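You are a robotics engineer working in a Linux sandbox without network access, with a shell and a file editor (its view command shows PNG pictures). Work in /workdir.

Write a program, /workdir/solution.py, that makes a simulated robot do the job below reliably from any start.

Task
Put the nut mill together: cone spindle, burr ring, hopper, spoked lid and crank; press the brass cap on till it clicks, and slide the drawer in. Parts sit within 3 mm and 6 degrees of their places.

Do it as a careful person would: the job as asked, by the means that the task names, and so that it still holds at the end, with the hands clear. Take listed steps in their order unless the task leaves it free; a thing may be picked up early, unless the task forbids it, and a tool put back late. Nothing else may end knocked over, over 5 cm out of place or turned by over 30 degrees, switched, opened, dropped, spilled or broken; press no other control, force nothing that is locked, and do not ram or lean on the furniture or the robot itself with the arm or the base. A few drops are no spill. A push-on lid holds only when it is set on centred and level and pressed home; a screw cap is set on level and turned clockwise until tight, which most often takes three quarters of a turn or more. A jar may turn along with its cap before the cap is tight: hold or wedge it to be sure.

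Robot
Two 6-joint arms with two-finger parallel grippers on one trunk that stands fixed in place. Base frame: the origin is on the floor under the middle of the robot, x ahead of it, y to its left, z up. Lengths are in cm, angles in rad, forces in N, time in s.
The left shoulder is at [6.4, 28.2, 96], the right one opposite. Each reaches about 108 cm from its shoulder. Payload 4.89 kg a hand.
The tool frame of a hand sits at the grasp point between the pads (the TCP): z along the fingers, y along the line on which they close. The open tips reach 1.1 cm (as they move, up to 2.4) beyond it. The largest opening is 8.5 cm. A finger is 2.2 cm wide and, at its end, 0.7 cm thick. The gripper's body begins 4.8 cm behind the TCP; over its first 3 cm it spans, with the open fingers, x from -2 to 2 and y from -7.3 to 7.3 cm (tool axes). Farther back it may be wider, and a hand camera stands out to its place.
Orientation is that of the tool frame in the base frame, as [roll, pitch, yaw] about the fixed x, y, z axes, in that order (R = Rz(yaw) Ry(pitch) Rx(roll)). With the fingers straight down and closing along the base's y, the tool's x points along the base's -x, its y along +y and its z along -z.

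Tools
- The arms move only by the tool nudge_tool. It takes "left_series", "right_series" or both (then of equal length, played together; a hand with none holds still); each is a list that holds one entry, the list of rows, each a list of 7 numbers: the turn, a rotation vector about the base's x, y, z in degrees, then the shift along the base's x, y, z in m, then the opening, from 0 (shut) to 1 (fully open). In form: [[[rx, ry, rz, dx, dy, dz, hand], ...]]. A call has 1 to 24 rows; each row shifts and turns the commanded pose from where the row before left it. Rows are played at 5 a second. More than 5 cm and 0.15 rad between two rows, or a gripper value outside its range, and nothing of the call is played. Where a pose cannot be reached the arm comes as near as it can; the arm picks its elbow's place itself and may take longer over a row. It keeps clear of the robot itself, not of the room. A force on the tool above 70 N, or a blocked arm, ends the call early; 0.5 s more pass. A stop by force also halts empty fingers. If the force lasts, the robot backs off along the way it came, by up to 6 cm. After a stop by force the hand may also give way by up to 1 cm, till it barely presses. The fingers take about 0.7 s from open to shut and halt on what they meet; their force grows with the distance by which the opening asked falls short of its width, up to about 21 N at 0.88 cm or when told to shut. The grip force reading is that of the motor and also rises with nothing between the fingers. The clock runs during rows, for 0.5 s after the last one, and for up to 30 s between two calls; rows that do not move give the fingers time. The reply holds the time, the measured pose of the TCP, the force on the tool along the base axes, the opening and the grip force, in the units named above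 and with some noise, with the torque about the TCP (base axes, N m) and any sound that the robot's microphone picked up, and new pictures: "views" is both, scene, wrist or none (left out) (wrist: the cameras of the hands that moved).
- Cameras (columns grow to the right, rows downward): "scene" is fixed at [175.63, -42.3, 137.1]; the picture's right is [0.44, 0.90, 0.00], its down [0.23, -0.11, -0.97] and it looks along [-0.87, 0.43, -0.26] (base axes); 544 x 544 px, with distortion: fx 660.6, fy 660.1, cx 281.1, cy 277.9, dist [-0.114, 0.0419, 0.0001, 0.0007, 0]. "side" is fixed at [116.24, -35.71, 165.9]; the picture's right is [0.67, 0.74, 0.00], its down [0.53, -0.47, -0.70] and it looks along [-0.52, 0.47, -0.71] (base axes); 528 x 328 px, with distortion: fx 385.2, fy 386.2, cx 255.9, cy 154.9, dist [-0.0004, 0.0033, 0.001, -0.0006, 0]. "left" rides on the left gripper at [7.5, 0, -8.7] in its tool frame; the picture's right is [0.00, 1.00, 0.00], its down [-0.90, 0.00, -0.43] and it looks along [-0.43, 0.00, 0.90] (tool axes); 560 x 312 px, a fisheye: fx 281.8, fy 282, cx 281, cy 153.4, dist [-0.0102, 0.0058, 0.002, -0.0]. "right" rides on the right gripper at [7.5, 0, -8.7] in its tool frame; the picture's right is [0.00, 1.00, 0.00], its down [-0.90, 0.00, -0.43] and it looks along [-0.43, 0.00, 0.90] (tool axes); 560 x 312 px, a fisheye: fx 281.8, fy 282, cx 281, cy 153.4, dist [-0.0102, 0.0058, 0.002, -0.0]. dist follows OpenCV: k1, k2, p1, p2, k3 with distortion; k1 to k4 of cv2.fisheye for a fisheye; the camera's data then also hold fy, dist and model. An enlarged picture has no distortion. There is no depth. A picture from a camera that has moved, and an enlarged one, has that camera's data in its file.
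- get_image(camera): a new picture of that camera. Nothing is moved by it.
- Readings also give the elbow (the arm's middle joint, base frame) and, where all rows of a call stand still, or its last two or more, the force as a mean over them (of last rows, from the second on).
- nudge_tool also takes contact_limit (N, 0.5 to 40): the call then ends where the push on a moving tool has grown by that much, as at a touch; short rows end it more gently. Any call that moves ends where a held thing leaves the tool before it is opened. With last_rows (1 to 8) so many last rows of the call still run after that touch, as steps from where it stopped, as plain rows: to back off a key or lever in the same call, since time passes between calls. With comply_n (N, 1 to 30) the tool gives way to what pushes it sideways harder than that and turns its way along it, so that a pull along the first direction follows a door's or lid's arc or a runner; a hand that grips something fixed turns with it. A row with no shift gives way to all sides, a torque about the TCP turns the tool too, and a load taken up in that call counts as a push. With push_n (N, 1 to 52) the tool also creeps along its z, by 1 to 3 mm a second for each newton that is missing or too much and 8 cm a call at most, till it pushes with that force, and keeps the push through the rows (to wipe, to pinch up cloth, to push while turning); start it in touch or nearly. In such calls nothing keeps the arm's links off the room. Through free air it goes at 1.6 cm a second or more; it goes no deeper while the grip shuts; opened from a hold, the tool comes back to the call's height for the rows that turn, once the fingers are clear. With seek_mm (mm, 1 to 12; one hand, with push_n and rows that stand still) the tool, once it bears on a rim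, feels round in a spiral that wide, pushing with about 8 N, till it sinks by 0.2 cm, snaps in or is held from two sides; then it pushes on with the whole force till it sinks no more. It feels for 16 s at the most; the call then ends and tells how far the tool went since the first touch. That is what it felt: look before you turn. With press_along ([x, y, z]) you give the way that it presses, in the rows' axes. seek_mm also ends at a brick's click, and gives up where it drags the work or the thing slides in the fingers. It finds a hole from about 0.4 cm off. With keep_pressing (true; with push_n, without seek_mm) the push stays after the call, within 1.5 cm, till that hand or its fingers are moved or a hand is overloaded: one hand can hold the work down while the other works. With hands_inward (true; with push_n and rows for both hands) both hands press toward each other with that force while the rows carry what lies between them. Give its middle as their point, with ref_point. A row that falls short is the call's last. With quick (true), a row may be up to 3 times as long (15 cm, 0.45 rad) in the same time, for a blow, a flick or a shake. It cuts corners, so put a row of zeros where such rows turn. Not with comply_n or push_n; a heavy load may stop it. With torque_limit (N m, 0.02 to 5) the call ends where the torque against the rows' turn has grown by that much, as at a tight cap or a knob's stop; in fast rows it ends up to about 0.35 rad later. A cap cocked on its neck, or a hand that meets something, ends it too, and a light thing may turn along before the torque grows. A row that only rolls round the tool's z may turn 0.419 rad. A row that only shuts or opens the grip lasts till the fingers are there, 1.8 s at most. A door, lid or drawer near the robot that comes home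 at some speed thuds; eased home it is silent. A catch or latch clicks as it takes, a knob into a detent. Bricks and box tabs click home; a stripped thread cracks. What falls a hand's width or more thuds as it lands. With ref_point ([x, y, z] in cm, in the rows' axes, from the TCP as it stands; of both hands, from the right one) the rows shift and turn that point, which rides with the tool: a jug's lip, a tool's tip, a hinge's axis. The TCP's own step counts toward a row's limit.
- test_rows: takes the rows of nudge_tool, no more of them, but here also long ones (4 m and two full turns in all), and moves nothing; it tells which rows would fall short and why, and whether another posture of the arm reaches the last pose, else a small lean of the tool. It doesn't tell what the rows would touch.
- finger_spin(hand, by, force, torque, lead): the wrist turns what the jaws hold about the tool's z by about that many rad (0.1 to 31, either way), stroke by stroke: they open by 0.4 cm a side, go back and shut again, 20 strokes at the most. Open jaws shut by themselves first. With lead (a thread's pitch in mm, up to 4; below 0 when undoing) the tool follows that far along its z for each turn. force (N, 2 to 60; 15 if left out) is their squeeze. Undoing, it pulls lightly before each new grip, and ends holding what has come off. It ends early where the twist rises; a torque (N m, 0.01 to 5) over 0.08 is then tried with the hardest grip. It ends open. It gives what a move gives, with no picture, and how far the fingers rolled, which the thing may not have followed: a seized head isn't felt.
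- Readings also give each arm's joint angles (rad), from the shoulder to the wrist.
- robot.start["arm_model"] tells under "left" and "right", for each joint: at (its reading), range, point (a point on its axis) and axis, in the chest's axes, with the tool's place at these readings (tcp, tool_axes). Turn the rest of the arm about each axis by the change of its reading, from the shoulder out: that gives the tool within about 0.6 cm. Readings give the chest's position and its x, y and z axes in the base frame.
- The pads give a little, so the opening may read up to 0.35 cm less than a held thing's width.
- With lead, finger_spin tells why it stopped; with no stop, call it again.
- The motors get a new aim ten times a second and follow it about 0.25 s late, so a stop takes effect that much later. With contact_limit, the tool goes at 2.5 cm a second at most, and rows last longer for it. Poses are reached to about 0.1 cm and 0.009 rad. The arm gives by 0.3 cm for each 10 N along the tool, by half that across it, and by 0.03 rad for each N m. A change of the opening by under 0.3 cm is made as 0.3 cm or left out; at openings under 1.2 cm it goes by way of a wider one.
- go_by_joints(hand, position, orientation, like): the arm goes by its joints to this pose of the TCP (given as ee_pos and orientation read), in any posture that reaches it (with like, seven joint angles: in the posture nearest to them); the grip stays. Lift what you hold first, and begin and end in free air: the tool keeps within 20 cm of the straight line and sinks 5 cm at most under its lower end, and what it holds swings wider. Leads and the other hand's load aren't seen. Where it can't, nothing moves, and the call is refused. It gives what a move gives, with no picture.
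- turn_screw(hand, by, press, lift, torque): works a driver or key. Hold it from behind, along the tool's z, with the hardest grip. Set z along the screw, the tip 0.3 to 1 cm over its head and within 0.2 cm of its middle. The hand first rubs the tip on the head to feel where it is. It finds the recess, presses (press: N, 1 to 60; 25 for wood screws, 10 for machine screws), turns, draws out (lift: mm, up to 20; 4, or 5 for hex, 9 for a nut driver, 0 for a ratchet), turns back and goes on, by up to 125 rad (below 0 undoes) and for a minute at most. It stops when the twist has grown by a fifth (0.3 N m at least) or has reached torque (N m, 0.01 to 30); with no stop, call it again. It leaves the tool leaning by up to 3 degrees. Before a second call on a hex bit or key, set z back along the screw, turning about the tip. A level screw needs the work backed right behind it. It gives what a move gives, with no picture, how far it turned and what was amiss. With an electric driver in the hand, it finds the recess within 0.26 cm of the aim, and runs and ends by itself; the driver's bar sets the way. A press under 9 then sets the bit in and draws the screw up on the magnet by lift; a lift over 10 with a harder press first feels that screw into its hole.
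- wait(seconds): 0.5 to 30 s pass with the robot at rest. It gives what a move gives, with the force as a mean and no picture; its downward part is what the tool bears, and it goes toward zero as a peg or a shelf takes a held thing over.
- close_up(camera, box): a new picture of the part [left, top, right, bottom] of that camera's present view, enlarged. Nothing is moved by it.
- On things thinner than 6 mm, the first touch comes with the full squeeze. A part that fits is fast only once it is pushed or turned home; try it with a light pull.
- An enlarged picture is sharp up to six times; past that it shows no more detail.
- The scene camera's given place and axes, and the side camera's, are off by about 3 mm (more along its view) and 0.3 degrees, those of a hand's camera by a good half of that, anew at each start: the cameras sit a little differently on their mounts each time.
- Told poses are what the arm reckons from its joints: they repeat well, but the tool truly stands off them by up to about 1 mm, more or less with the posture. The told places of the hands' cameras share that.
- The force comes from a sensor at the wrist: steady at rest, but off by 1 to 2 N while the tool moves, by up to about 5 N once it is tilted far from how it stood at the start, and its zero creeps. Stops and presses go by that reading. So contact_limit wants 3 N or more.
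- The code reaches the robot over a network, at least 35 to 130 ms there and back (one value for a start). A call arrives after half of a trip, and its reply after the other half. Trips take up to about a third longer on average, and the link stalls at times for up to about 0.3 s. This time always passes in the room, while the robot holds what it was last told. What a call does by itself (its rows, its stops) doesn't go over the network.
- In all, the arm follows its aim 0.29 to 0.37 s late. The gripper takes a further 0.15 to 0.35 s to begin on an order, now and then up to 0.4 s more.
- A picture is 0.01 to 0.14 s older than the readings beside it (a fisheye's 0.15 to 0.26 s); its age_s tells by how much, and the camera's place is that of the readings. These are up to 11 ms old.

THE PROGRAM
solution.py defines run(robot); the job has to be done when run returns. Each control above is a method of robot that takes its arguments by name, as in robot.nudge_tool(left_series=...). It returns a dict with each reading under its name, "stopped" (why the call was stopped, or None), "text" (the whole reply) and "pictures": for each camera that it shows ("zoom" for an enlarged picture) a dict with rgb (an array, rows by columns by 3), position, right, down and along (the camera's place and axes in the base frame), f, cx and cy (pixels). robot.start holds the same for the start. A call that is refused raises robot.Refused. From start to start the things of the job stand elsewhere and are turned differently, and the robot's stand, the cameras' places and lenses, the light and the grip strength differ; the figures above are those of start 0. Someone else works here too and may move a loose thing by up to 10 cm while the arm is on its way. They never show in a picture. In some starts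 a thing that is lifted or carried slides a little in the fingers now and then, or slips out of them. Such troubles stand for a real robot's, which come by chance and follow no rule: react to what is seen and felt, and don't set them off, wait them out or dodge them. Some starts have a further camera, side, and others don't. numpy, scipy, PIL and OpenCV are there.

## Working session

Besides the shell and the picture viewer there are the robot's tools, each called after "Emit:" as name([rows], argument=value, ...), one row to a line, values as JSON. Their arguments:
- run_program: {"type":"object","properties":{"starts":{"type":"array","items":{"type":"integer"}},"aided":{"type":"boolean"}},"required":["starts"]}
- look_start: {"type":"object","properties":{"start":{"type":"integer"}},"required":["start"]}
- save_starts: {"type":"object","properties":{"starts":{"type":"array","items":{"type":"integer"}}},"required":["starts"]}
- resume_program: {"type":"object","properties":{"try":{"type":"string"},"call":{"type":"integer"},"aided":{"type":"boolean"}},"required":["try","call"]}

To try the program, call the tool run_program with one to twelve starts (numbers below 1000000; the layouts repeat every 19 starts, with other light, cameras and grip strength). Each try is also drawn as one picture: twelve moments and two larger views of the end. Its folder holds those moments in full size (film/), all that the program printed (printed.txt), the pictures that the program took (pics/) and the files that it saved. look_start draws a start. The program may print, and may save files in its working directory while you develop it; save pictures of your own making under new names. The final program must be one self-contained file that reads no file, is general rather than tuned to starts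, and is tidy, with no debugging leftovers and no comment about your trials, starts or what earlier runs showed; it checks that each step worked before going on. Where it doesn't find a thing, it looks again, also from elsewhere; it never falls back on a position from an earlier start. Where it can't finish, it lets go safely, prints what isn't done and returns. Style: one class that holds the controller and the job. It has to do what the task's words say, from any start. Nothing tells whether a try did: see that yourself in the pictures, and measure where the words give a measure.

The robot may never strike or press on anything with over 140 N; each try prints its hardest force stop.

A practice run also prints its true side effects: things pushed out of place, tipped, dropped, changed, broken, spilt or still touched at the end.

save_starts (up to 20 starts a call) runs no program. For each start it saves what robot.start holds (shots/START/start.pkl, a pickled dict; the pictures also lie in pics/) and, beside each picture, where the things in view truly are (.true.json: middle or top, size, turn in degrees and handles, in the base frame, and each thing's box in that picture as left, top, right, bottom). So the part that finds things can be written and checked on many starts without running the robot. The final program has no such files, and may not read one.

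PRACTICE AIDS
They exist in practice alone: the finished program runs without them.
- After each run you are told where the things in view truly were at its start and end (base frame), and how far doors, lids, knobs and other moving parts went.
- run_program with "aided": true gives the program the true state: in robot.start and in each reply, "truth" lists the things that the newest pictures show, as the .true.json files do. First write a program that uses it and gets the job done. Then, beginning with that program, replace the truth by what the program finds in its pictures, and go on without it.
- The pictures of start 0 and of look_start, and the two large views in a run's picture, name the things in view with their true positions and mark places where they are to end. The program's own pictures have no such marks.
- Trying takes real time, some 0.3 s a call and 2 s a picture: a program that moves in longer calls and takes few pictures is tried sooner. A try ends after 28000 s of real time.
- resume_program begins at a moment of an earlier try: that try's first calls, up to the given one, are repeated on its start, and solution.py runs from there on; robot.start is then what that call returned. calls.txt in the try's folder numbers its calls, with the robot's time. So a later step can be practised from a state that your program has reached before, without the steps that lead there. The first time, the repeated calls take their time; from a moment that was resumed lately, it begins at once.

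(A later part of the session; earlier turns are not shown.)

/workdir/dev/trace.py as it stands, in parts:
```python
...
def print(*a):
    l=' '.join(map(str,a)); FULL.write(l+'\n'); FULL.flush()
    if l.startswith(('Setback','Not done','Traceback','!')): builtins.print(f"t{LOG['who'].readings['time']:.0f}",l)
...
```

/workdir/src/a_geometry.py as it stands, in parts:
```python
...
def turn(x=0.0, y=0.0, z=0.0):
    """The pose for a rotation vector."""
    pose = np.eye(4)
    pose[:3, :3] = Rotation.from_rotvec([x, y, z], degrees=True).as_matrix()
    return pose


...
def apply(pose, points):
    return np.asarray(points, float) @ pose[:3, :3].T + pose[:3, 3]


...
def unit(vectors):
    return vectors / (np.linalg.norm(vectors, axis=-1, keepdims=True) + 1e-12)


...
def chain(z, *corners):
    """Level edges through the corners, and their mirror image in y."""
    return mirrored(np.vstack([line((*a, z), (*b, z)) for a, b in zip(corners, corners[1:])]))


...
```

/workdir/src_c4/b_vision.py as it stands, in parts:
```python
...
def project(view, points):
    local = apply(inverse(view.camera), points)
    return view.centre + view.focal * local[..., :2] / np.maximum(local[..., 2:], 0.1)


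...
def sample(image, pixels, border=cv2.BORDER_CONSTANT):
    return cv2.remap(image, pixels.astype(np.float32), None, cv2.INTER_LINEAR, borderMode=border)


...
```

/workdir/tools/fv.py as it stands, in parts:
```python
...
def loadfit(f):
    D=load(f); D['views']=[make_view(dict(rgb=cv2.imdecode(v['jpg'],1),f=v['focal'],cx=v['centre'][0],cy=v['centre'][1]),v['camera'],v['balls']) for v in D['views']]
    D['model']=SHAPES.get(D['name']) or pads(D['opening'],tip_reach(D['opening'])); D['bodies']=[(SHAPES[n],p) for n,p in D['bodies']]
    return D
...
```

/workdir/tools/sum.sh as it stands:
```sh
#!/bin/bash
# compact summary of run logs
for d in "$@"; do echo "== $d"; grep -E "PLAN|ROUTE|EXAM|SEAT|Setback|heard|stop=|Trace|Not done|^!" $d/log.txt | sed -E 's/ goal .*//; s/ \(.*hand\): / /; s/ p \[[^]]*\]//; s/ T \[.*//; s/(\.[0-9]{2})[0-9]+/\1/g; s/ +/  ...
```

Emit:
run_program(starts=[2,3,7,16])

```text
start 2: the program ran to its end; ended at 1135 s after 521 calls; force stops 0; side effects: none; picture: runs/017_start2/film.png
truly, at the start (base frame, cm): nut mill case middle [76.1, 8.0, 94.2], turned -74.0 degrees; cone spindle middle [84.2, 21.7, 97.1], turned -89.0 degrees; burr ring middle [63.0, -1.8, 91.2], turned -87.0 degrees; hopper middle [83.9, -9.5, 92.7], turned -81.0 degrees; spoked lid middle [69.1, -23.5, 91.3], turned 138.0 degrees; crank middle [91.4, 29.1, 92.0], turned 180.0 degrees; mill drawer middle [70.9, 27.0, 92.2], turned -87.0 degrees; brass cap middle [93.4, 18.1, 90.9], turned 118.0 degrees
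truly, at the end (base frame, cm): nut mill case middle [76.1, 8.0, 94.2], turned -74.0 degrees; cone spindle middle [76.2, 7.9, 101.7], turned -76.0 degrees; burr ring middle [76.2, 8.0, 98.5], turned -74.0 degrees; hopper middle [76.3, 8.0, 101.2], turned -76.0 degrees; spoked lid middle [76.2, 7.9, 104.6], turned 149.0 degrees; crank middle [77.2, 3.8, 107.8], turned -75.0 degrees; mill drawer middle [70.9, 27.1, 92.2], turned -88.0 degrees; brass cap middle [76.2, 7.9, 108.3], turned 118.0 degrees
truly, parts that move: kitchen scale tare button slides from 0 (shut) to 2 (open) mm: -0 at the start, -0 to -0 on the way, -0 at the end
t408 Setback: the crank is not where it was.
t626 Setback: the crank does not go in.
t920 Setback: the case is not where it was.
t1112 Setback: the case is not where it was.
t1135 Not done: mounting the drawer, shutting the drawer

start 3: the program ran to its end; ended at 1129 s after 550 calls; force stops 0; side effects: none; picture: runs/017_start3/film.png
truly, at the start (base frame, cm): nut mill case middle [78.4, 19.8, 94.2], turned 173.0 degrees; cone spindle middle [78.6, 33.4, 97.1], turned -107.0 degrees; burr ring middle [67.1, 35.1, 91.2], turned 63.0 degrees; hopper middle [80.0, 3.7, 92.7], turned -61.0 degrees; spoked lid middle [78.0, -12.5, 91.3], turned 2.0 degrees; crank middle [98.3, 33.2, 92.0], turned -68.0 degrees; mill drawer middle [71.0, 46.8, 92.2], turned 86.0 degrees; brass cap middle [62.8, 9.5, 90.9], turned -71.0 degrees
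truly, at the end (base frame, cm): nut mill case middle [75.8, 19.7, 94.2], turned -137.0 degrees; cone spindle middle [76.0, 19.6, 101.7], turned -140.0 degrees; burr ring middle [75.8, 19.7, 98.5], turned 44.0 degrees; hopper middle [75.9, 19.6, 101.2], turned -63.0 degrees; spoked lid middle [76.0, 19.6, 104.6], turned 5.0 degrees; crank middle [78.8, 16.3, 107.7], turned -50.0 degrees; mill drawer middle [74.2, 21.6, 93.2], turned -137.0 degrees; brass cap middle [76.2, 19.5, 108.3], turned -61.0 degrees
truly, parts that move: kitchen scale tare button slides from 0 (shut) to 2 (open) mm: -0 at the start, -0 to -0 on the way, -0 at the end
t461 Setback: the lid does not go in.
t725 Setback: the lid does not go in.

start 7: the program ran to its end; ended at 465 s after 223 calls; force stops 0; side effects: none; picture: runs/017_start7/film.png
truly, at the start (base frame, cm): nut mill case middle [78.9, 14.5, 94.2], turned -93.0 degrees; cone spindle middle [79.6, 31.3, 97.1], turned -127.0 degrees; burr ring middle [65.6, 5.6, 91.2], turned -63.0 degrees; hopper middle [78.6, -1.9, 92.7], turned -156.0 degrees; spoked lid middle [65.4, -15.7, 91.3], turned 100.0 degrees; crank middle [90.5, 18.8, 92.0], turned -88.0 degrees; mill drawer middle [64.5, 19.3, 92.2], turned -9.0 degrees; brass cap middle [76.5, 38.9, 90.9], turned -51.0 degrees; spindle block middle [79.6, 31.3, 90.9], turned -127.0 degrees
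truly, at the end (base frame, cm): nut mill case middle [78.9, 14.5, 94.2], turned -93.0 degrees; cone spindle middle [79.6, 31.3, 97.1], turned -127.0 degrees; burr ring middle [65.6, 5.6, 91.2], turned -63.0 degrees; hopper middle [78.6, -1.9, 92.7], turned -156.0 degrees; spoked lid middle [65.4, -15.7, 91.3], turned 100.0 degrees; crank middle [90.5, 18.8, 92.0], turned -88.0 degrees; mill drawer middle [64.5, 19.3, 92.2], turned -9.0 degrees; brass cap middle [76.5, 38.9, 90.9], turned -51.0 degrees
truly, parts that move: kitchen scale tare button slides from 0 (shut) to 2 (open) mm: -0 at the start, -0 to -0 on the way, -0 at the end
t130 Setback: the arm was stopped on its way.
t239 Setback: the arm was stopped on its way.
t349 Setback: the arm was stopped on its way.
t458 Setback: the arm was stopped on its way.
t465 Not done: mounting the spindle, mounting the ring, mounting the hopper, mounting the lid, mounting the crank, mounting the cap, mounting the drawer, shutting the drawer

start 16: the program ran to its end; ended at 454 s after 220 calls; force stops 0; side effects: none; picture: runs/017_start16/film.png
truly, at the start (base frame, cm): nut mill case middle [87.7, 17.7, 94.2], turned -86.0 degrees; cone spindle middle [93.7, 33.4, 97.1], turned -111.0 degrees; burr ring middle [72.0, 10.5, 91.2], turned 97.0 degrees; hopper middle [89.1, 2.0, 92.7], turned -93.0 degrees; spoked lid middle [75.4, -9.6, 91.3], turned -157.0 degrees; crank middle [73.5, 52.0, 92.0], turned -124.0 degrees; mill drawer middle [78.4, 37.4, 92.2], turned -72.0 degrees; brass cap middle [72.6, 20.7, 90.9], turned 49.0 degrees
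truly, at the end (base frame, cm): nut mill case middle [87.7, 17.7, 94.2], turned -86.0 degrees; cone spindle middle [93.7, 33.4, 97.1], turned -111.0 degrees; burr ring middle [72.0, 10.5, 91.2], turned 97.0 degrees; hopper middle [89.1, 2.0, 92.7], turned -93.0 degrees; spoked lid middle [75.4, -9.6, 91.3], turned -157.0 degrees; crank middle [73.5, 52.0, 92.0], turned -124.0 degrees; mill drawer middle [78.4, 37.4, 92.2], turned -72.0 degrees; brass cap middle [72.6, 20.7, 90.9], turned 49.0 degrees
truly, parts that move: kitchen scale tare button slides from 0 (shut) to 2 (open) mm: -0 at the start, -0 to -0 on the way, -0 at the end
t127 Setback: the arm was stopped on its way.
t234 Setback: the arm was stopped on its way.
t341 Setback: the arm was stopped on its way.
t447 Setback: the arm was stopped on its way.
t454 Not done: mounting the spindle, mounting the ring, mounting the hopper, mounting the lid, mounting the crank, mounting the cap, mounting the drawer, shutting the drawer
```

```bash
cd /workdir; tools/sum.sh runs/017_start2 runs/017_start3; tools/sum.sh runs/017_start7 | head -4;  tools/sum.sh runs/017_start16 | head -4; grep -h stop= runs/017_start7/log.txt runs/017_start16/log.txt | sed -n '1p;5p'
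```

```text
== runs/017_start2
PLAN spindle t136 left head 32->47 tilt 25->25 cost 0.8
 t192 [4.0] stop=in row 20 touch off [-0. 0.01 0.2 ] F [-0.5, 0.1, 0.8]
SEAT spindle [ 0.01 -0.01 -0.02] 0.1
PLAN ring t197 left head -57->-44 tilt 35->35 cost 2.0
 t246 [4.0] stop=in row 19 touch off [-0.05 0. 0.25] F [-0.2, 1.7, -0.9]
SEAT ring [ 0.02 -0.02 -0.02] 0.4
PLAN hopper t251 left head 30->31 tilt 25->25 cost 3.0
 ROUTE gap 0.0 at row 0/48 held None
 t308 [4.0] stop=in row 19 touch off [-0.01 0.05 0.26] F [-1.4, 0.5, -0.4]
SEAT hopper [ 0.03 -0.09 0.02] 0.2
PLAN lid t314 left head -60->-58 tilt 25->25 cost 1.2
 t372 [4.0] stop=in row 7 touch off [-0.06 -0. 0.62] F [-0.7, 1.6, -1.5]
 t378 [4.0] stop=in row 10 touch off [-0.06 0.03 0.31] F [-0.2, 1.7, -1.5]
SEAT lid [-0.32 0. 0.07] 0.1
PLAN crank t384 left head 45->8 tilt 25->25 cost 2.5
Setback: the crank is not where it was.
PLAN crank t487 left head -32->263 tilt 35->35 cost 2.8
 t554 [4.0] stop=in row 11 touch off [-0.65 0.49 2.44] F [2.2, 2.1, 1.3]
 t559 [4.0] stop=in row 5 touch off [-0.77 0.38 2.63] F [2.4, 1.8, 1.2]
 t564 [4.0] stop=in row 7 touch off [-0.83 0.44 2.66] F [2.5, 2.2, 0.7]
 t570 [4.0] stop=in row 7 touch off [-1.1 0.47 2.63] F [2.2, 2.2, 1.2]
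 t575 [4.0] stop=in row 6 touch off [-1.17 0.38 2.62] F [2.1, 1.8, 0.2]
 t580 [4.0] stop=in row 7 touch off [-1.05 0.48 2.63] F [2.1, 1.9, 0.5]
 t586 [4.0] stop=in row 6 touch off [-1.26 0.43 2.67] F [1.8, 2.3, 0.7]
 t591 [4.0] stop=in row 6 touch off [-1.27 0.36 2.61] F [2.2, 2.4, 1.1]
 t596 [4.0] stop=in row 7 touch off [-1.19 0.46 2.65] F [2.5, 2.0, 1.4]
 t602 [4.0] stop=in row 6 touch off [-1.45 0.66 2.69] F [2.5, 1.7, 1.3]
 t607 [4.0] stop=in row 7 touch off [-1.52 0.35 2.64] F [2.3, 2.5, 0.9]
 t612 [4.0] stop=in row 4 touch off [-1.38 0.6 2.67] F [1.9, 2.4, 1.0]
 t617 [4.0] stop=in row 7 touch off [-1.72 0.55 2.68] F [1.9, 2.2, 1.5]
 t622 [4.0] stop=in row 6 touch off [-1.53 0.3 2.71] F [2.1, 2.0, 1.2]
Setback: the crank does not go in.
 t640 [4.0] stop=in row 20 touch off [-0.03 0.01 2.09] F [-0.1, 2.1, -0.8]
EXAM 1 crank guess [100.75 24.89 90. ] yaw -152.0 lean 0.0 -> [100.85 24.8 89.91] yaw -153.6 lean 0.7
PLAN crank t758 left head -34->46 tilt 26->25 cost 2.7
 t834 [4.0] stop=in row 6 touch off [-0.02 -0.01 0.31] F [-1.0, -0.1, -0.2]
SEAT crank [-0.05 0.07 0.24] 3.2
PLAN cap t840 left head -45->-46 tilt 25->25 cost 3.1
 t882 [4.0] stop=in row 15 touch off [-0. 0.01 0.27] F [0.4, 1.6, -0.5]
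 t885 [10, [0, 0, -1]] stop=None off [-0.06 0.03 -0.16] F [0.1, 1.4, 9.1]
 >> heard snap
PLAN drawer t892 left head 183->196 tilt -12->-12 cost 3.8
Setback: the case is not where it was.
 t938 [4.0] stop=in row 20 touch off [-0.01 0. 2.09] F [0.0, 0.6, -0.9]
EXAM 2 drawer guess [72.87 27.13 90. ] yaw -176.0 lean 0.0 -> [72.76 27.15 89.82] yaw -177.6 lean 0.4
PLAN drawer t1055 left head 182->196 tilt -12->-12 cost 3.9
Setback: the case is not where it was.
 t1126 [4.0] stop=in row 20 touch off [0.01 0.02 2.03] F [-0.6, 0.6, 0.0]
Not done: mounting the drawer, shutting the drawer
== runs/017_start3
PLAN case t122 left head 173->223 tilt -0->0 cost 0.9
PLAN spindle t174 left head -17->-47 tilt 25->25 cost 0.8
 t221 [4.0] stop=in row 21 touch off [-0. 0.05 0.25] F [-0.3, 0.9, -0.2]
SEAT spindle [ 0.01 -0.02 -0. ] 0.1
PLAN ring t227 left head 33->13 tilt 35->35 cost 2.0
 t274 [4.0] stop=in row 19 touch off [0. 0.01 0.23] F [0.5, -0.1, 0.2]
SEAT ring [-0.01 0.02 -0.02] 0.3
PLAN hopper t280 left head 210->208 tilt -25->-25 cost 2.9
 t332 [4.0] stop=in row 19 touch off [-0.03 -0.04 0.25] F [0.7, -0.2, -0.4]
SEAT hopper [0.06 0.09 0.04] 0.1
PLAN lid t337 left head -90->267 tilt 25->25 cost 1.2
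 t380 [4.0] stop=in row 8 touch off [ 0. -0.03 5.35] F [-0.3, 1.3, -0.2]
 t385 [4.0] stop=in row 7 touch off [-0.02 -0.02 5.34] F [-0.7, 1.4, -0.8]
 t391 [4.0] stop=in row 7 touch off [-0. -0.04 5.34] F [-0.3, 1.5, 0.3]
 t397 [4.0] stop=in row 8 touch off [-0.04 0.01 5.32] F [-0.8, 0.9, -1.1]
 t402 [4.0] stop=in row 7 touch off [-0.04 -0.02 5.33] F [-0.2, 1.7, 0.1]
 t408 [4.0] stop=in row 7 touch off [-0.01 0. 5.36] F [-0.3, 1.9, -0.6]
 t414 [4.0] stop=in row 8 touch off [-0. -0.05 5.33] F [-1.0, 2.1, -1.1]
 t420 [4.0] stop=in row 8 touch off [-0.02 0.05 5.33] F [0.0, 1.7, -0.9]
 t427 [4.0] stop=in row 11 touch off [ 0.01 -0.03 4.94] F [-1.0, 1.0, -0.1]
 t432 [4.0] stop=in row 4 touch off [0.03 0.01 5.36] F [-0.8, 1.3, -1.2]
 t439 [4.0] stop=in row 8 touch off [ 0.04 -0.03 5.37] F [-0.4, 2.3, -1.2]
 t446 [4.0] stop=in row 12 touch off [ 0.01 -0. 4.94] F [-0.3, 1.4, -0.3]
 t451 [4.0] stop=in row 4 touch off [-0.04 -0. 5.34] F [-0.3, 1.1, -0.5]
 t457 [4.0] stop=in row 8 touch off [ 0.01 -0.01 5.37] F [-1.2, 1.1, -1.6]
Setback: the lid does not go in.
 t472 [4.0] stop=in row 19 touch off [-0.02 0.01 2.08] F [-2.3, 1.1, -0.2]
EXAM 1 lid guess [ 78. -12.4 90. ] yaw 0.0 lean 0.0 -> [ 77.95 -12.58 90.08] yaw 0.2 lean 0.1
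PLAN lid t601 left head -90->267 tilt 25->25 cost 1.2
 t645 [4.0] stop=in row 13 touch off [0.02 0.02 4.89] F [-1.0, 1.8, -0.6]
 t650 [4.0] stop=in row 4 touch off [0. 0.01 5.28] F [-0.6, 1.8, -0.9]
 t657 [4.0] stop=in row 12 touch off [ 0.01 -0.03 4.87] F [-0.7, 1.3, -1.4]
 t662 [4.0] stop=in row 4 touch off [ 0.05 -0.02 5.26] F [-0.8, 2.0, -0.8]
 t668 [4.0] stop=in row 8 touch off [-0. 0.01 5.27] F [-0.7, 1.4, -0.4]
 t674 [4.0] stop=in row 12 touch off [-0.07 -0.01 4.86] F [-1.5, 2.0, -0.6]
 t680 [4.0] stop=in row 7 touch off [0.05 0.04 4.91] F [-0.9, 1.2, 0.1]
 t686 [4.0] stop=in row 4 touch off [-0.01 -0.01 5.3 ] F [0.3, 1.0, -0.2]
 t692 [4.0] stop=in row 11 touch off [ 0.04 -0.01 4.86] F [-0.9, 1.1, -0.6]
 t698 [4.0] stop=in row 7 touch off [-0.04 -0.01 4.89] F [-0.3, 1.7, -0.2]
 t704 [4.0] stop=in row 4 touch off [-0. 0.03 5.29] F [-1.3, 1.6, -0.9]
 t711 [4.0] stop=in row 12 touch off [ 0.01 -0.04 4.88] F [-0.5, 1.6, -0.7]
 t716 [4.0] stop=in row 4 touch off [-0.06 0.02 5.26] F [-0.8, 1.6, -0.3]
 t722 [4.0] stop=in row 7 touch off [0.04 0. 5.27] F [-0.8, 1.3, -0.3]
Setback: the lid does not go in.
 t736 [4.0] stop=in row 20 touch off [0.04 0.03 2.03] F [0.4, 2.1, -0.7]
EXAM 2 lid guess [ 78. -12.4 90. ] yaw 0.0 lean 0.0 -> [ 77.96 -12.57 90.07] yaw -0.1 lean 0.3
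PLAN lid t869 left head 15->23 tilt 25->25 cost 1.3
 t935 [4.0] stop=in row 10 touch off [0.05 0. 0.32] F [0.3, 0.8, -0.4]
SEAT lid [-0.12 -0.08 0.07] 0.0
PLAN crank t941 left head 36->63 tilt 25->25 cost 3.0
 t988 [4.0] stop=in row 6 touch off [-0.06 0. 0.25] F [0.3, 0.3, -0.2]
SEAT crank [-0.21 -0.09 -0.11] 5.7
PLAN cap t993 left head -45->-36 tilt 25->25 cost 2.5
 t1032 [4.0] stop=in row 15 touch off [0.05 0.05 0.27] F [-1.0, 1.4, 0.4]
 t1034 [10, [0, 0, -1]] stop=None off [-0.1 0.05 -0.17] F [-0.3, 2.1, 10.4]
 >> heard snap
PLAN drawer t1042 left head 176->-47 tilt 25->25 cost 4.2
PLAN drawer t1095 left head -47->-47 tilt 35->35 cost 1.1
 t1118 [6] stop=in row 24 touch off [-1.21 1.13 -0. ] F [-1.4, 3.5, -0.5]
SEAT drawer [-0.04 -0.08 -0.02] 0.0
== runs/017_start7
 t130 [] stop=fell short off [ 5.04 -21.81 -0.13] F [-2.7, 0.4, -0.1]
Setback: the arm was stopped on its way.
 t131 [10] stop=fell short off [-0.15 -0.06 -4.22] F [-2.7, 0.3, -0.4]
== runs/017_start16
 t127 [] stop=fell short off [ 1.66 -17.34 -0.13] F [-3.7, 0.7, 2.0]
Setback: the arm was stopped on its way.
 t128 [10] stop=fell short off [-0.22 0.03 -4.15] F [-4.0, 0.9, 1.3]
   t130 [] stop=fell short p [ 71.84  -6.56 102.97] off [  5.04 -21.81  -0.13] F [-2.7, 0.4, -0.1] T [-0.07, -0.27, -0.12] op 8.53
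   t349 [] stop=fell short p [ 71.92  -6.66 103.01] off [  5.12 -21.92  -0.09] F [-2.4, 0.9, -0.1] T [-0.11, -0.25, -0.07] op 8.53
```

```bash
cd /workdir && cat tools/fv.py; awk '/PLAN hopper t280/,/t385/' runs/017_start3/log.txt | cut -c1-150 | tail -14; awk '/PLAN lid t869/,/PLAN crank/' runs/017_start3/log.txt | cut -c1-150;  awk '/PLAN crank t487/,/t564/' runs/017_start2/log.txt | cut -c1-150; grep -B3 "Setback: the case" runs/017_start2/log.txt | cut -c1-150 | head -4
```

```text
# usage: fv.py rundir out cols n1 n2 ...   overlays of saved fits (green: result)
exec(open('/workdir/tools/lib.py').read())
def loadfit(f):
    D=load(f); D['views']=[make_view(dict(rgb=cv2.imdecode(v['jpg'],1),f=v['focal'],cx=v['centre'][0],cy=v['centre'][1]),v['camera'],v['balls']) for v in D['views']]
    D['model']=SHAPES.get(D['name']) or pads(D['opening'],tip_reach(D['opening'])); D['bodies']=[(SHAPES[n],p) for n,p in D['bodies']]
    return D
if __name__=='__main__' and len(sys.argv)>3:
    ims=[]
    for n in sys.argv[4:]:
        D=loadfit(n if n.endswith('pkl') else f'{sys.argv[1]}/fit{int(n):03d}.pkl')
        for v in D['views']:
            im=overlay(v,[(D['model'],D['out'])],bodies=D['bodies']); cv2.putText(im,f"{n[-22:]} {D['name']} {D['support']:.2f}",(4,16),0,.55,(0,0,255),2); ims.append(im)
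    tile(ims,int(sys.argv[3]),sys.argv[2])
   fit034 hopper sup 0.93 [75.76 19.73 98.48] yaw -1.7 lean 0.1 d [-0.    0.03 -0.06] r [-0.11 -0.12  0.  ]
SEAT hopper [0.06 0.09 0.04] 0.1
PLAN lid t337 left head -90->267 tilt 25->25 cost 1.2 goal [ 75.86  19.79 103.2 ] yaw -2.5 lean 0.0
   fit035 lid sup 0.97 [ 78.   -12.56  89.96] yaw 0.0 lean 0.0 d [ 0.03 -0.13 -0.04] r [-0. -0.  0.]
   fit036 lid sup 0.94 [ 77.96 -12.55  89.96] yaw 0.0 lean 0.0 d [-0.04  0.01 -0.01] r [-0. -0.  0.]
   fit037 lid sup 0.93 [ 77.96 -12.57  92.98] yaw -0.1 lean 0.0 d [0.04 0.   0.04] r [ 0.01 -0.03 -0.08]
   fit038 lid sup 0.94 [ 75.91  21.83 109.53] yaw -2.3 lean 0.4 d [-0.02  0.01  0.02] r [-0.01  0.04  0.04]
   fit039 spindle sup 0.42 [75.98 19.57 95.08] yaw 1.4 lean 0.2 d [ 0.11 -0.19  0.  ] r [ -0.04   0.16 -41.08]
   fit040 spindle sup 0.56 [74.6  18.75 95.1 ] yaw 26.2 lean 1.0 d [-1.28 -1.01  0.02] r [ -0.77   0.44 -16.28]
   fit041 spindle sup 0.64 [74.56 18.72 95.1 ] yaw 26.8 lean 1.2 d [-0.04 -0.03  0.  ] r [-0.15  0.16  0.64]
   fit042 spindle sup 0.61 [74.54 18.72 95.12] yaw 27.0 lean 1.3 d [-0.05 -0.04  0.02] r [-0.17  0.24  0.77]
   t380 [4.0] stop=in row 8 (left hand): touch p [ 74.76  19.37 112.2 ] off [ 0.   -0.03  5.35] F [-0.3, 1.3, -0.2] T [-0.17, -0.1, 0.02] op 2.59
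   fit043 lid sup 0.93 [ 74.74  18.93 108.65] yaw -3.2 lean 0.2 d [-0.03  0.   -0.02] r [-0.02  0.1   0.08]
   t385 [4.0] stop=in row 7 (left hand): touch p [ 74.76  19.38 112.21] off [-0.02 -0.02  5.34] F [-0.7, 1.4, -0.8] T [-0.21, -0.16, 0.05] op 2.59
PLAN lid t869 left head 15->23 tilt 25->25 cost 1.3 goal [ 75.95  19.6  103.25] yaw 8.4 lean 0.0
   fit081 lid sup 0.94 [ 78.08 -12.61  90.06] yaw -0.1 lean 0.3 d [ 0.12 -0.04 -0.01] r [ 0.    0.   -0.04]
   fit082 lid sup 0.95 [ 78.08 -12.59  90.04] yaw -0.1 lean 0.3 d [ 0.    0.02 -0.02] r [ 0.  0. -0.]
   fit083 lid sup 0.92 [ 78.13 -12.73  92.99] yaw 0.1 lean 0.0 d [ 0.04 -0.09 -0.05] r [0.08 0.26 0.16]
   fit084 lid sup 0.95 [ 74.08  18.79 109.56] yaw 8.6 lean 0.2 d [-0.   -0.02  0.05] r [ 0.05 -0.01  0.02]
   fit085 spindle sup 0.66 [75.19 19.6  95.15] yaw 49.7 lean 4.0 d [ 0.18 -0.01 -0.01] r [ 2.05 -0.28 26.16]
   fit086 spindle sup 0.68 [75.55 19.65 95.15] yaw -138.2 lean 2.8 d [ 0.54  0.04 -0.01] r [  -9.76    0.09 -161.27]
   fit087 spindle sup 0.71 [75.26 19.62 95.14] yaw 48.2 lean 3.6 d [ 0.07  0.02 -0.  ] r [ 0.04 -0.41 -1.48]
   t935 [4.0] stop=in row 10 (left hand): touch p [ 75.62  19.54 107.27] off [0.05 0.   0.32] F [0.3, 0.8, -0.4] T [-0.17, -0.02, 0.03] op 2.53
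   fit088 case sup 0.98 [75.94 19.57 89.97] yaw 133.2 lean 0.0 d [-0.09  0.07 -0.02] r [-0.   -0.   -0.07]
   fit089 lid sup 0.86 [ 76.08  19.53 103.29] yaw 3.3 lean 0.0 d [-0.04 -0.01 -0.02] r [0.02 0.26 0.  ]
SEAT lid [-0.12 -0.08  0.07] 0.0
PLAN crank t941 left head 36->63 tilt 25->25 cost 3.0 goal [ 75.96  19.62 106.02] yaw -41.9 lean 0.0
PLAN crank t487 left head -32->263 tilt 35->35 cost 2.8 goal [ 76.17   7.92 106.05] yaw 143.0 lean 0.0
   fit044 crank sup 0.94 [100.87  24.75  90.  ] yaw -152.1 lean 0.0 d [ 0.04 -0.01  0.  ] r [0.   0.   0.22]
   fit045 crank sup 0.98 [100.87  24.78  90.01] yaw -152.6 lean 0.0 d [0.   0.03 0.01] r [ 0.    0.   -0.51]
   fit046 crank sup 0.94 [100.9   24.72  92.94] yaw -152.4 lean 0.3 d [-0.   -0.06 -0.07] r [-0.   -0.21  0.21]
   fit047 crank sup 0.85 [ 76.54  10.91 109.4 ] yaw 142.9 lean 0.5 d [-0.03  0.04 -0.05] r [ 0.06 -0.34 -0.04]
   fit048 spindle sup 0.95 [76.17  7.92 95.12] yaw 104.2 lean 1.2 d [0.06 0.05 0.01] r [ 0.41  1.1  51.21]
   fit049 spindle sup 0.93 [76.04  7.94 95.13] yaw 105.7 lean 1.8 d [-0.13  0.02  0.01] r [0.1  0.59 1.51]
   t554 [4.0] stop=in row 11 (left hand): touch p [ 76.43   9.05 111.54] off [-0.65  0.49  2.44] F [2.2, 2.1, 1.3] T [-0.23, 0.24, -0.03] op 2.47
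   fit050 crank sup 0.96 [ 75.81   8.5  108.76] yaw 109.6 lean 1.7 d [0.02 0.01 0.19] r [ 0.31 -0.57 -0.01]
   t559 [4.0] stop=in row 5 (left hand): touch p [ 76.32   8.95 111.54] off [-0.77  0.38  2.63] F [2.4, 1.8, 1.2] T [-0.21, 0.27, -0.07] op 2.47
   fit051 crank sup 0.95 [ 75.55   8.4  108.74] yaw 108.6 lean 1.9 d [-0.04 -0.02  0.03] r [-0.42 -0.03 -0.04]
   t564 [4.0] stop=in row 7 (left hand): touch p [ 76.21   9.01 111.54] off [-0.83  0.44  2.66] F [2.5, 2.2, 0.7] T [-0.26, 0.28, -0.03] op 2.47
   fit082 drawer sup 0.96 [63.28  3.88 94.15] yaw -163.8 lean 0.1 d [ 0.02 -0.04 -0.02] r [-0.19  0.22 -0.13]
   fit083 case sup 0.00 [76.27  7.81 90.  ] yaw -163.6 lean 0.0 d [0. 0. 0.] r [0. 0. 0.]
   fit084 case sup 0.00 [76.27  7.81 90.  ] yaw -163.6 lean 0.0 d [0. 0. 0.] r [0. 0. 0.]
Setback: the case is not where it was.
```

```bash
cd /workdir && python3 tools/fv.py runs/017_start3 /tmp/o.png 3 38 39 87 runs/017_start2/fit048.pkl runs/017_start2/fit050.pkl runs/017_start2/fit082.pkl && python3 -c "
import cv2; a=cv2.imread('/tmp/o.png'); cv2.imwrite('/tmp/o.png',cv2.resize(a,None,fx=.8,fy=.8,interpolation=cv2.INTER_AREA))"; grep -B12 "PLAN crank t384" runs/017_start2/log.txt | cut -c1-140
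```

```text
   fit032 lid sup 0.93 [ 69.16 -23.63  93.02] yaw 0.1 lean 0.2 d [ 0.01 -0.07  0.03] r [-0.06  0.06  0.08]
   fit033 lid sup 0.95 [ 75.21   9.74 109.56] yaw 2.4 lean 0.3 d [-0.01  0.01  0.04] r [0.05 0.21 0.06]
   fit034 spindle sup 0.56 [76.51  7.87 95.1 ] yaw 51.4 lean 0.3 d [ 0.25 -0.16 -0.  ] r [-0.25  0.22 34.33]
   fit035 spindle sup 0.50 [76.17  7.95 95.11] yaw 0.7 lean 0.7 d [-0.09 -0.07  0.  ] r [ -0.52   0.47 -16.32]
   fit036 spindle sup 0.59 [76.47  7.91 95.1 ] yaw 53.1 lean 0.3 d [-0.04  0.05 -0.  ] r [0.06 0.13 1.71]
   fit037 spindle sup 0.64 [76.5   8.04 95.11] yaw 54.7 lean 0.5 d [-0.01  0.17  0.01] r [0.69 0.06 3.27]
   t372 [4.0] stop=in row 7 (left hand): touch p [ 76.17   8.4  107.48] off [-0.06 -0.    0.62] F [-0.7, 1.6, -1.5] T [-0.28, -0.03, -0.1] o
   fit038 lid sup 0.93 [ 76.58   7.97 103.94] yaw 8.1 lean 0.3 d [ 0.01  0.   -0.06] r [-0.09 -0.23 -0.06]
   t378 [4.0] stop=in row 10 (left hand): touch p [ 76.17   8.42 107.24] off [-0.06  0.03  0.31] F [-0.2, 1.7, -1.5] T [-0.33, -0.04, -0.11]
   fit039 case sup 0.98 [76.1   7.87 89.99] yaw -163.6 lean 0.0 d [-0.45 -0.09  0.  ] r [-0.   -0.   -0.03]
   fit040 lid sup 0.88 [ 76.41   7.96 103.31] yaw 8.0 lean 0.1 d [-0.06 -0.02  0.  ] r [-0.08 -0.03  0.  ]
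SEAT lid [-0.32  0.    0.07] 0.1
PLAN crank t384 left head 45->8 tilt 25->25 cost 2.5 goal [ 76.09   7.87 106.04] yaw 143.1 lean 0.0
```

View /tmp/o.png

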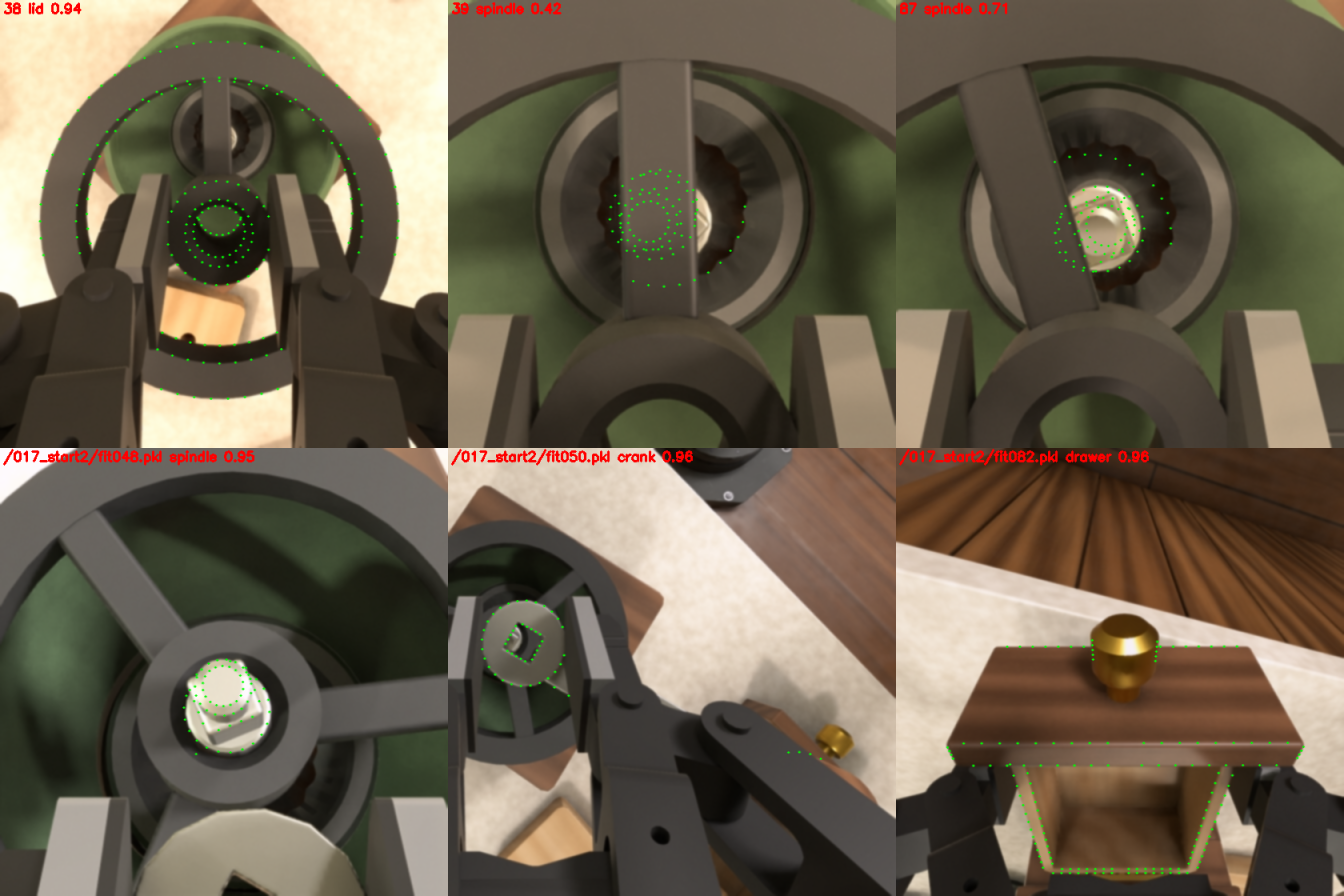

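```bash
cd /workdir && cat > /tmp/t4.py <<'EOF'
exec(open('/workdir/tools/fv.py').read().split("if __name__")[0])
Ds=[loadfit(f'/workdir/runs/017_start3/fit{n:03d}.pkl') for n in (35,36,37,81,82,83)]+[loadfit(f'/workdir/runs/017_start2/fit{n:03d}.pkl') for n in (30,31,32)]
def spokes(w,z): return np.vstack([(chain(z,(1.5,w),(3.9,w)).reshape(-1,3)@turn(z=a)[:3,:3].T).reshape(-1,6) for a in (0,120,240)])
print([D['name'] for D in Ds])
for z in (0.3,0.5,0.7,0.9,1.1):
  out=[]
  for w in (0.3,0.35,0.4,0.45,0.5):
    S=[]
    for D in Ds:
        v=D['views'][0]; best=0
        for yaw in np.arange(0,120,0.5):
            p=D['out']@turn(z=yaw); e=spokes(w,z); px=project(v,apply(p,e[:,:3])); t=unit(project(v,apply(p,e[:,:3]+.01*e[:,3:]))-px); f=sample(v.edges,px[None])[0]
            g=np.sqrt((np.gradient(np.array([sample(v.light,(px+k*t[:,::-1]*[1,-1])[None])[0] for k in (-1,0,1)]),axis=0)[1]**2).mean(1))
            best=max(best,np.minimum(g,.15).mean())
        S.append(best)
    out.append(np.mean(S)*100)
  print(z,np.array(out))
EOF
timeout 500 python3 /tmp/t4.py
```

```text
['lid', 'lid', 'lid', 'lid', 'lid', 'lid', 'lid', 'lid', 'lid']
0.3 [3.64 4.48 6.32 5.84 5.16]
0.5 [3.95 5.17 6.93 6.73 5.28]
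0.7 [4.42 5.69 7.72 7.02 5.29]
0.9 [4.48 5.59 8.3  5.91 5.05]
1.1 [4.26 5.77 7.49 5.15 4.44]
```

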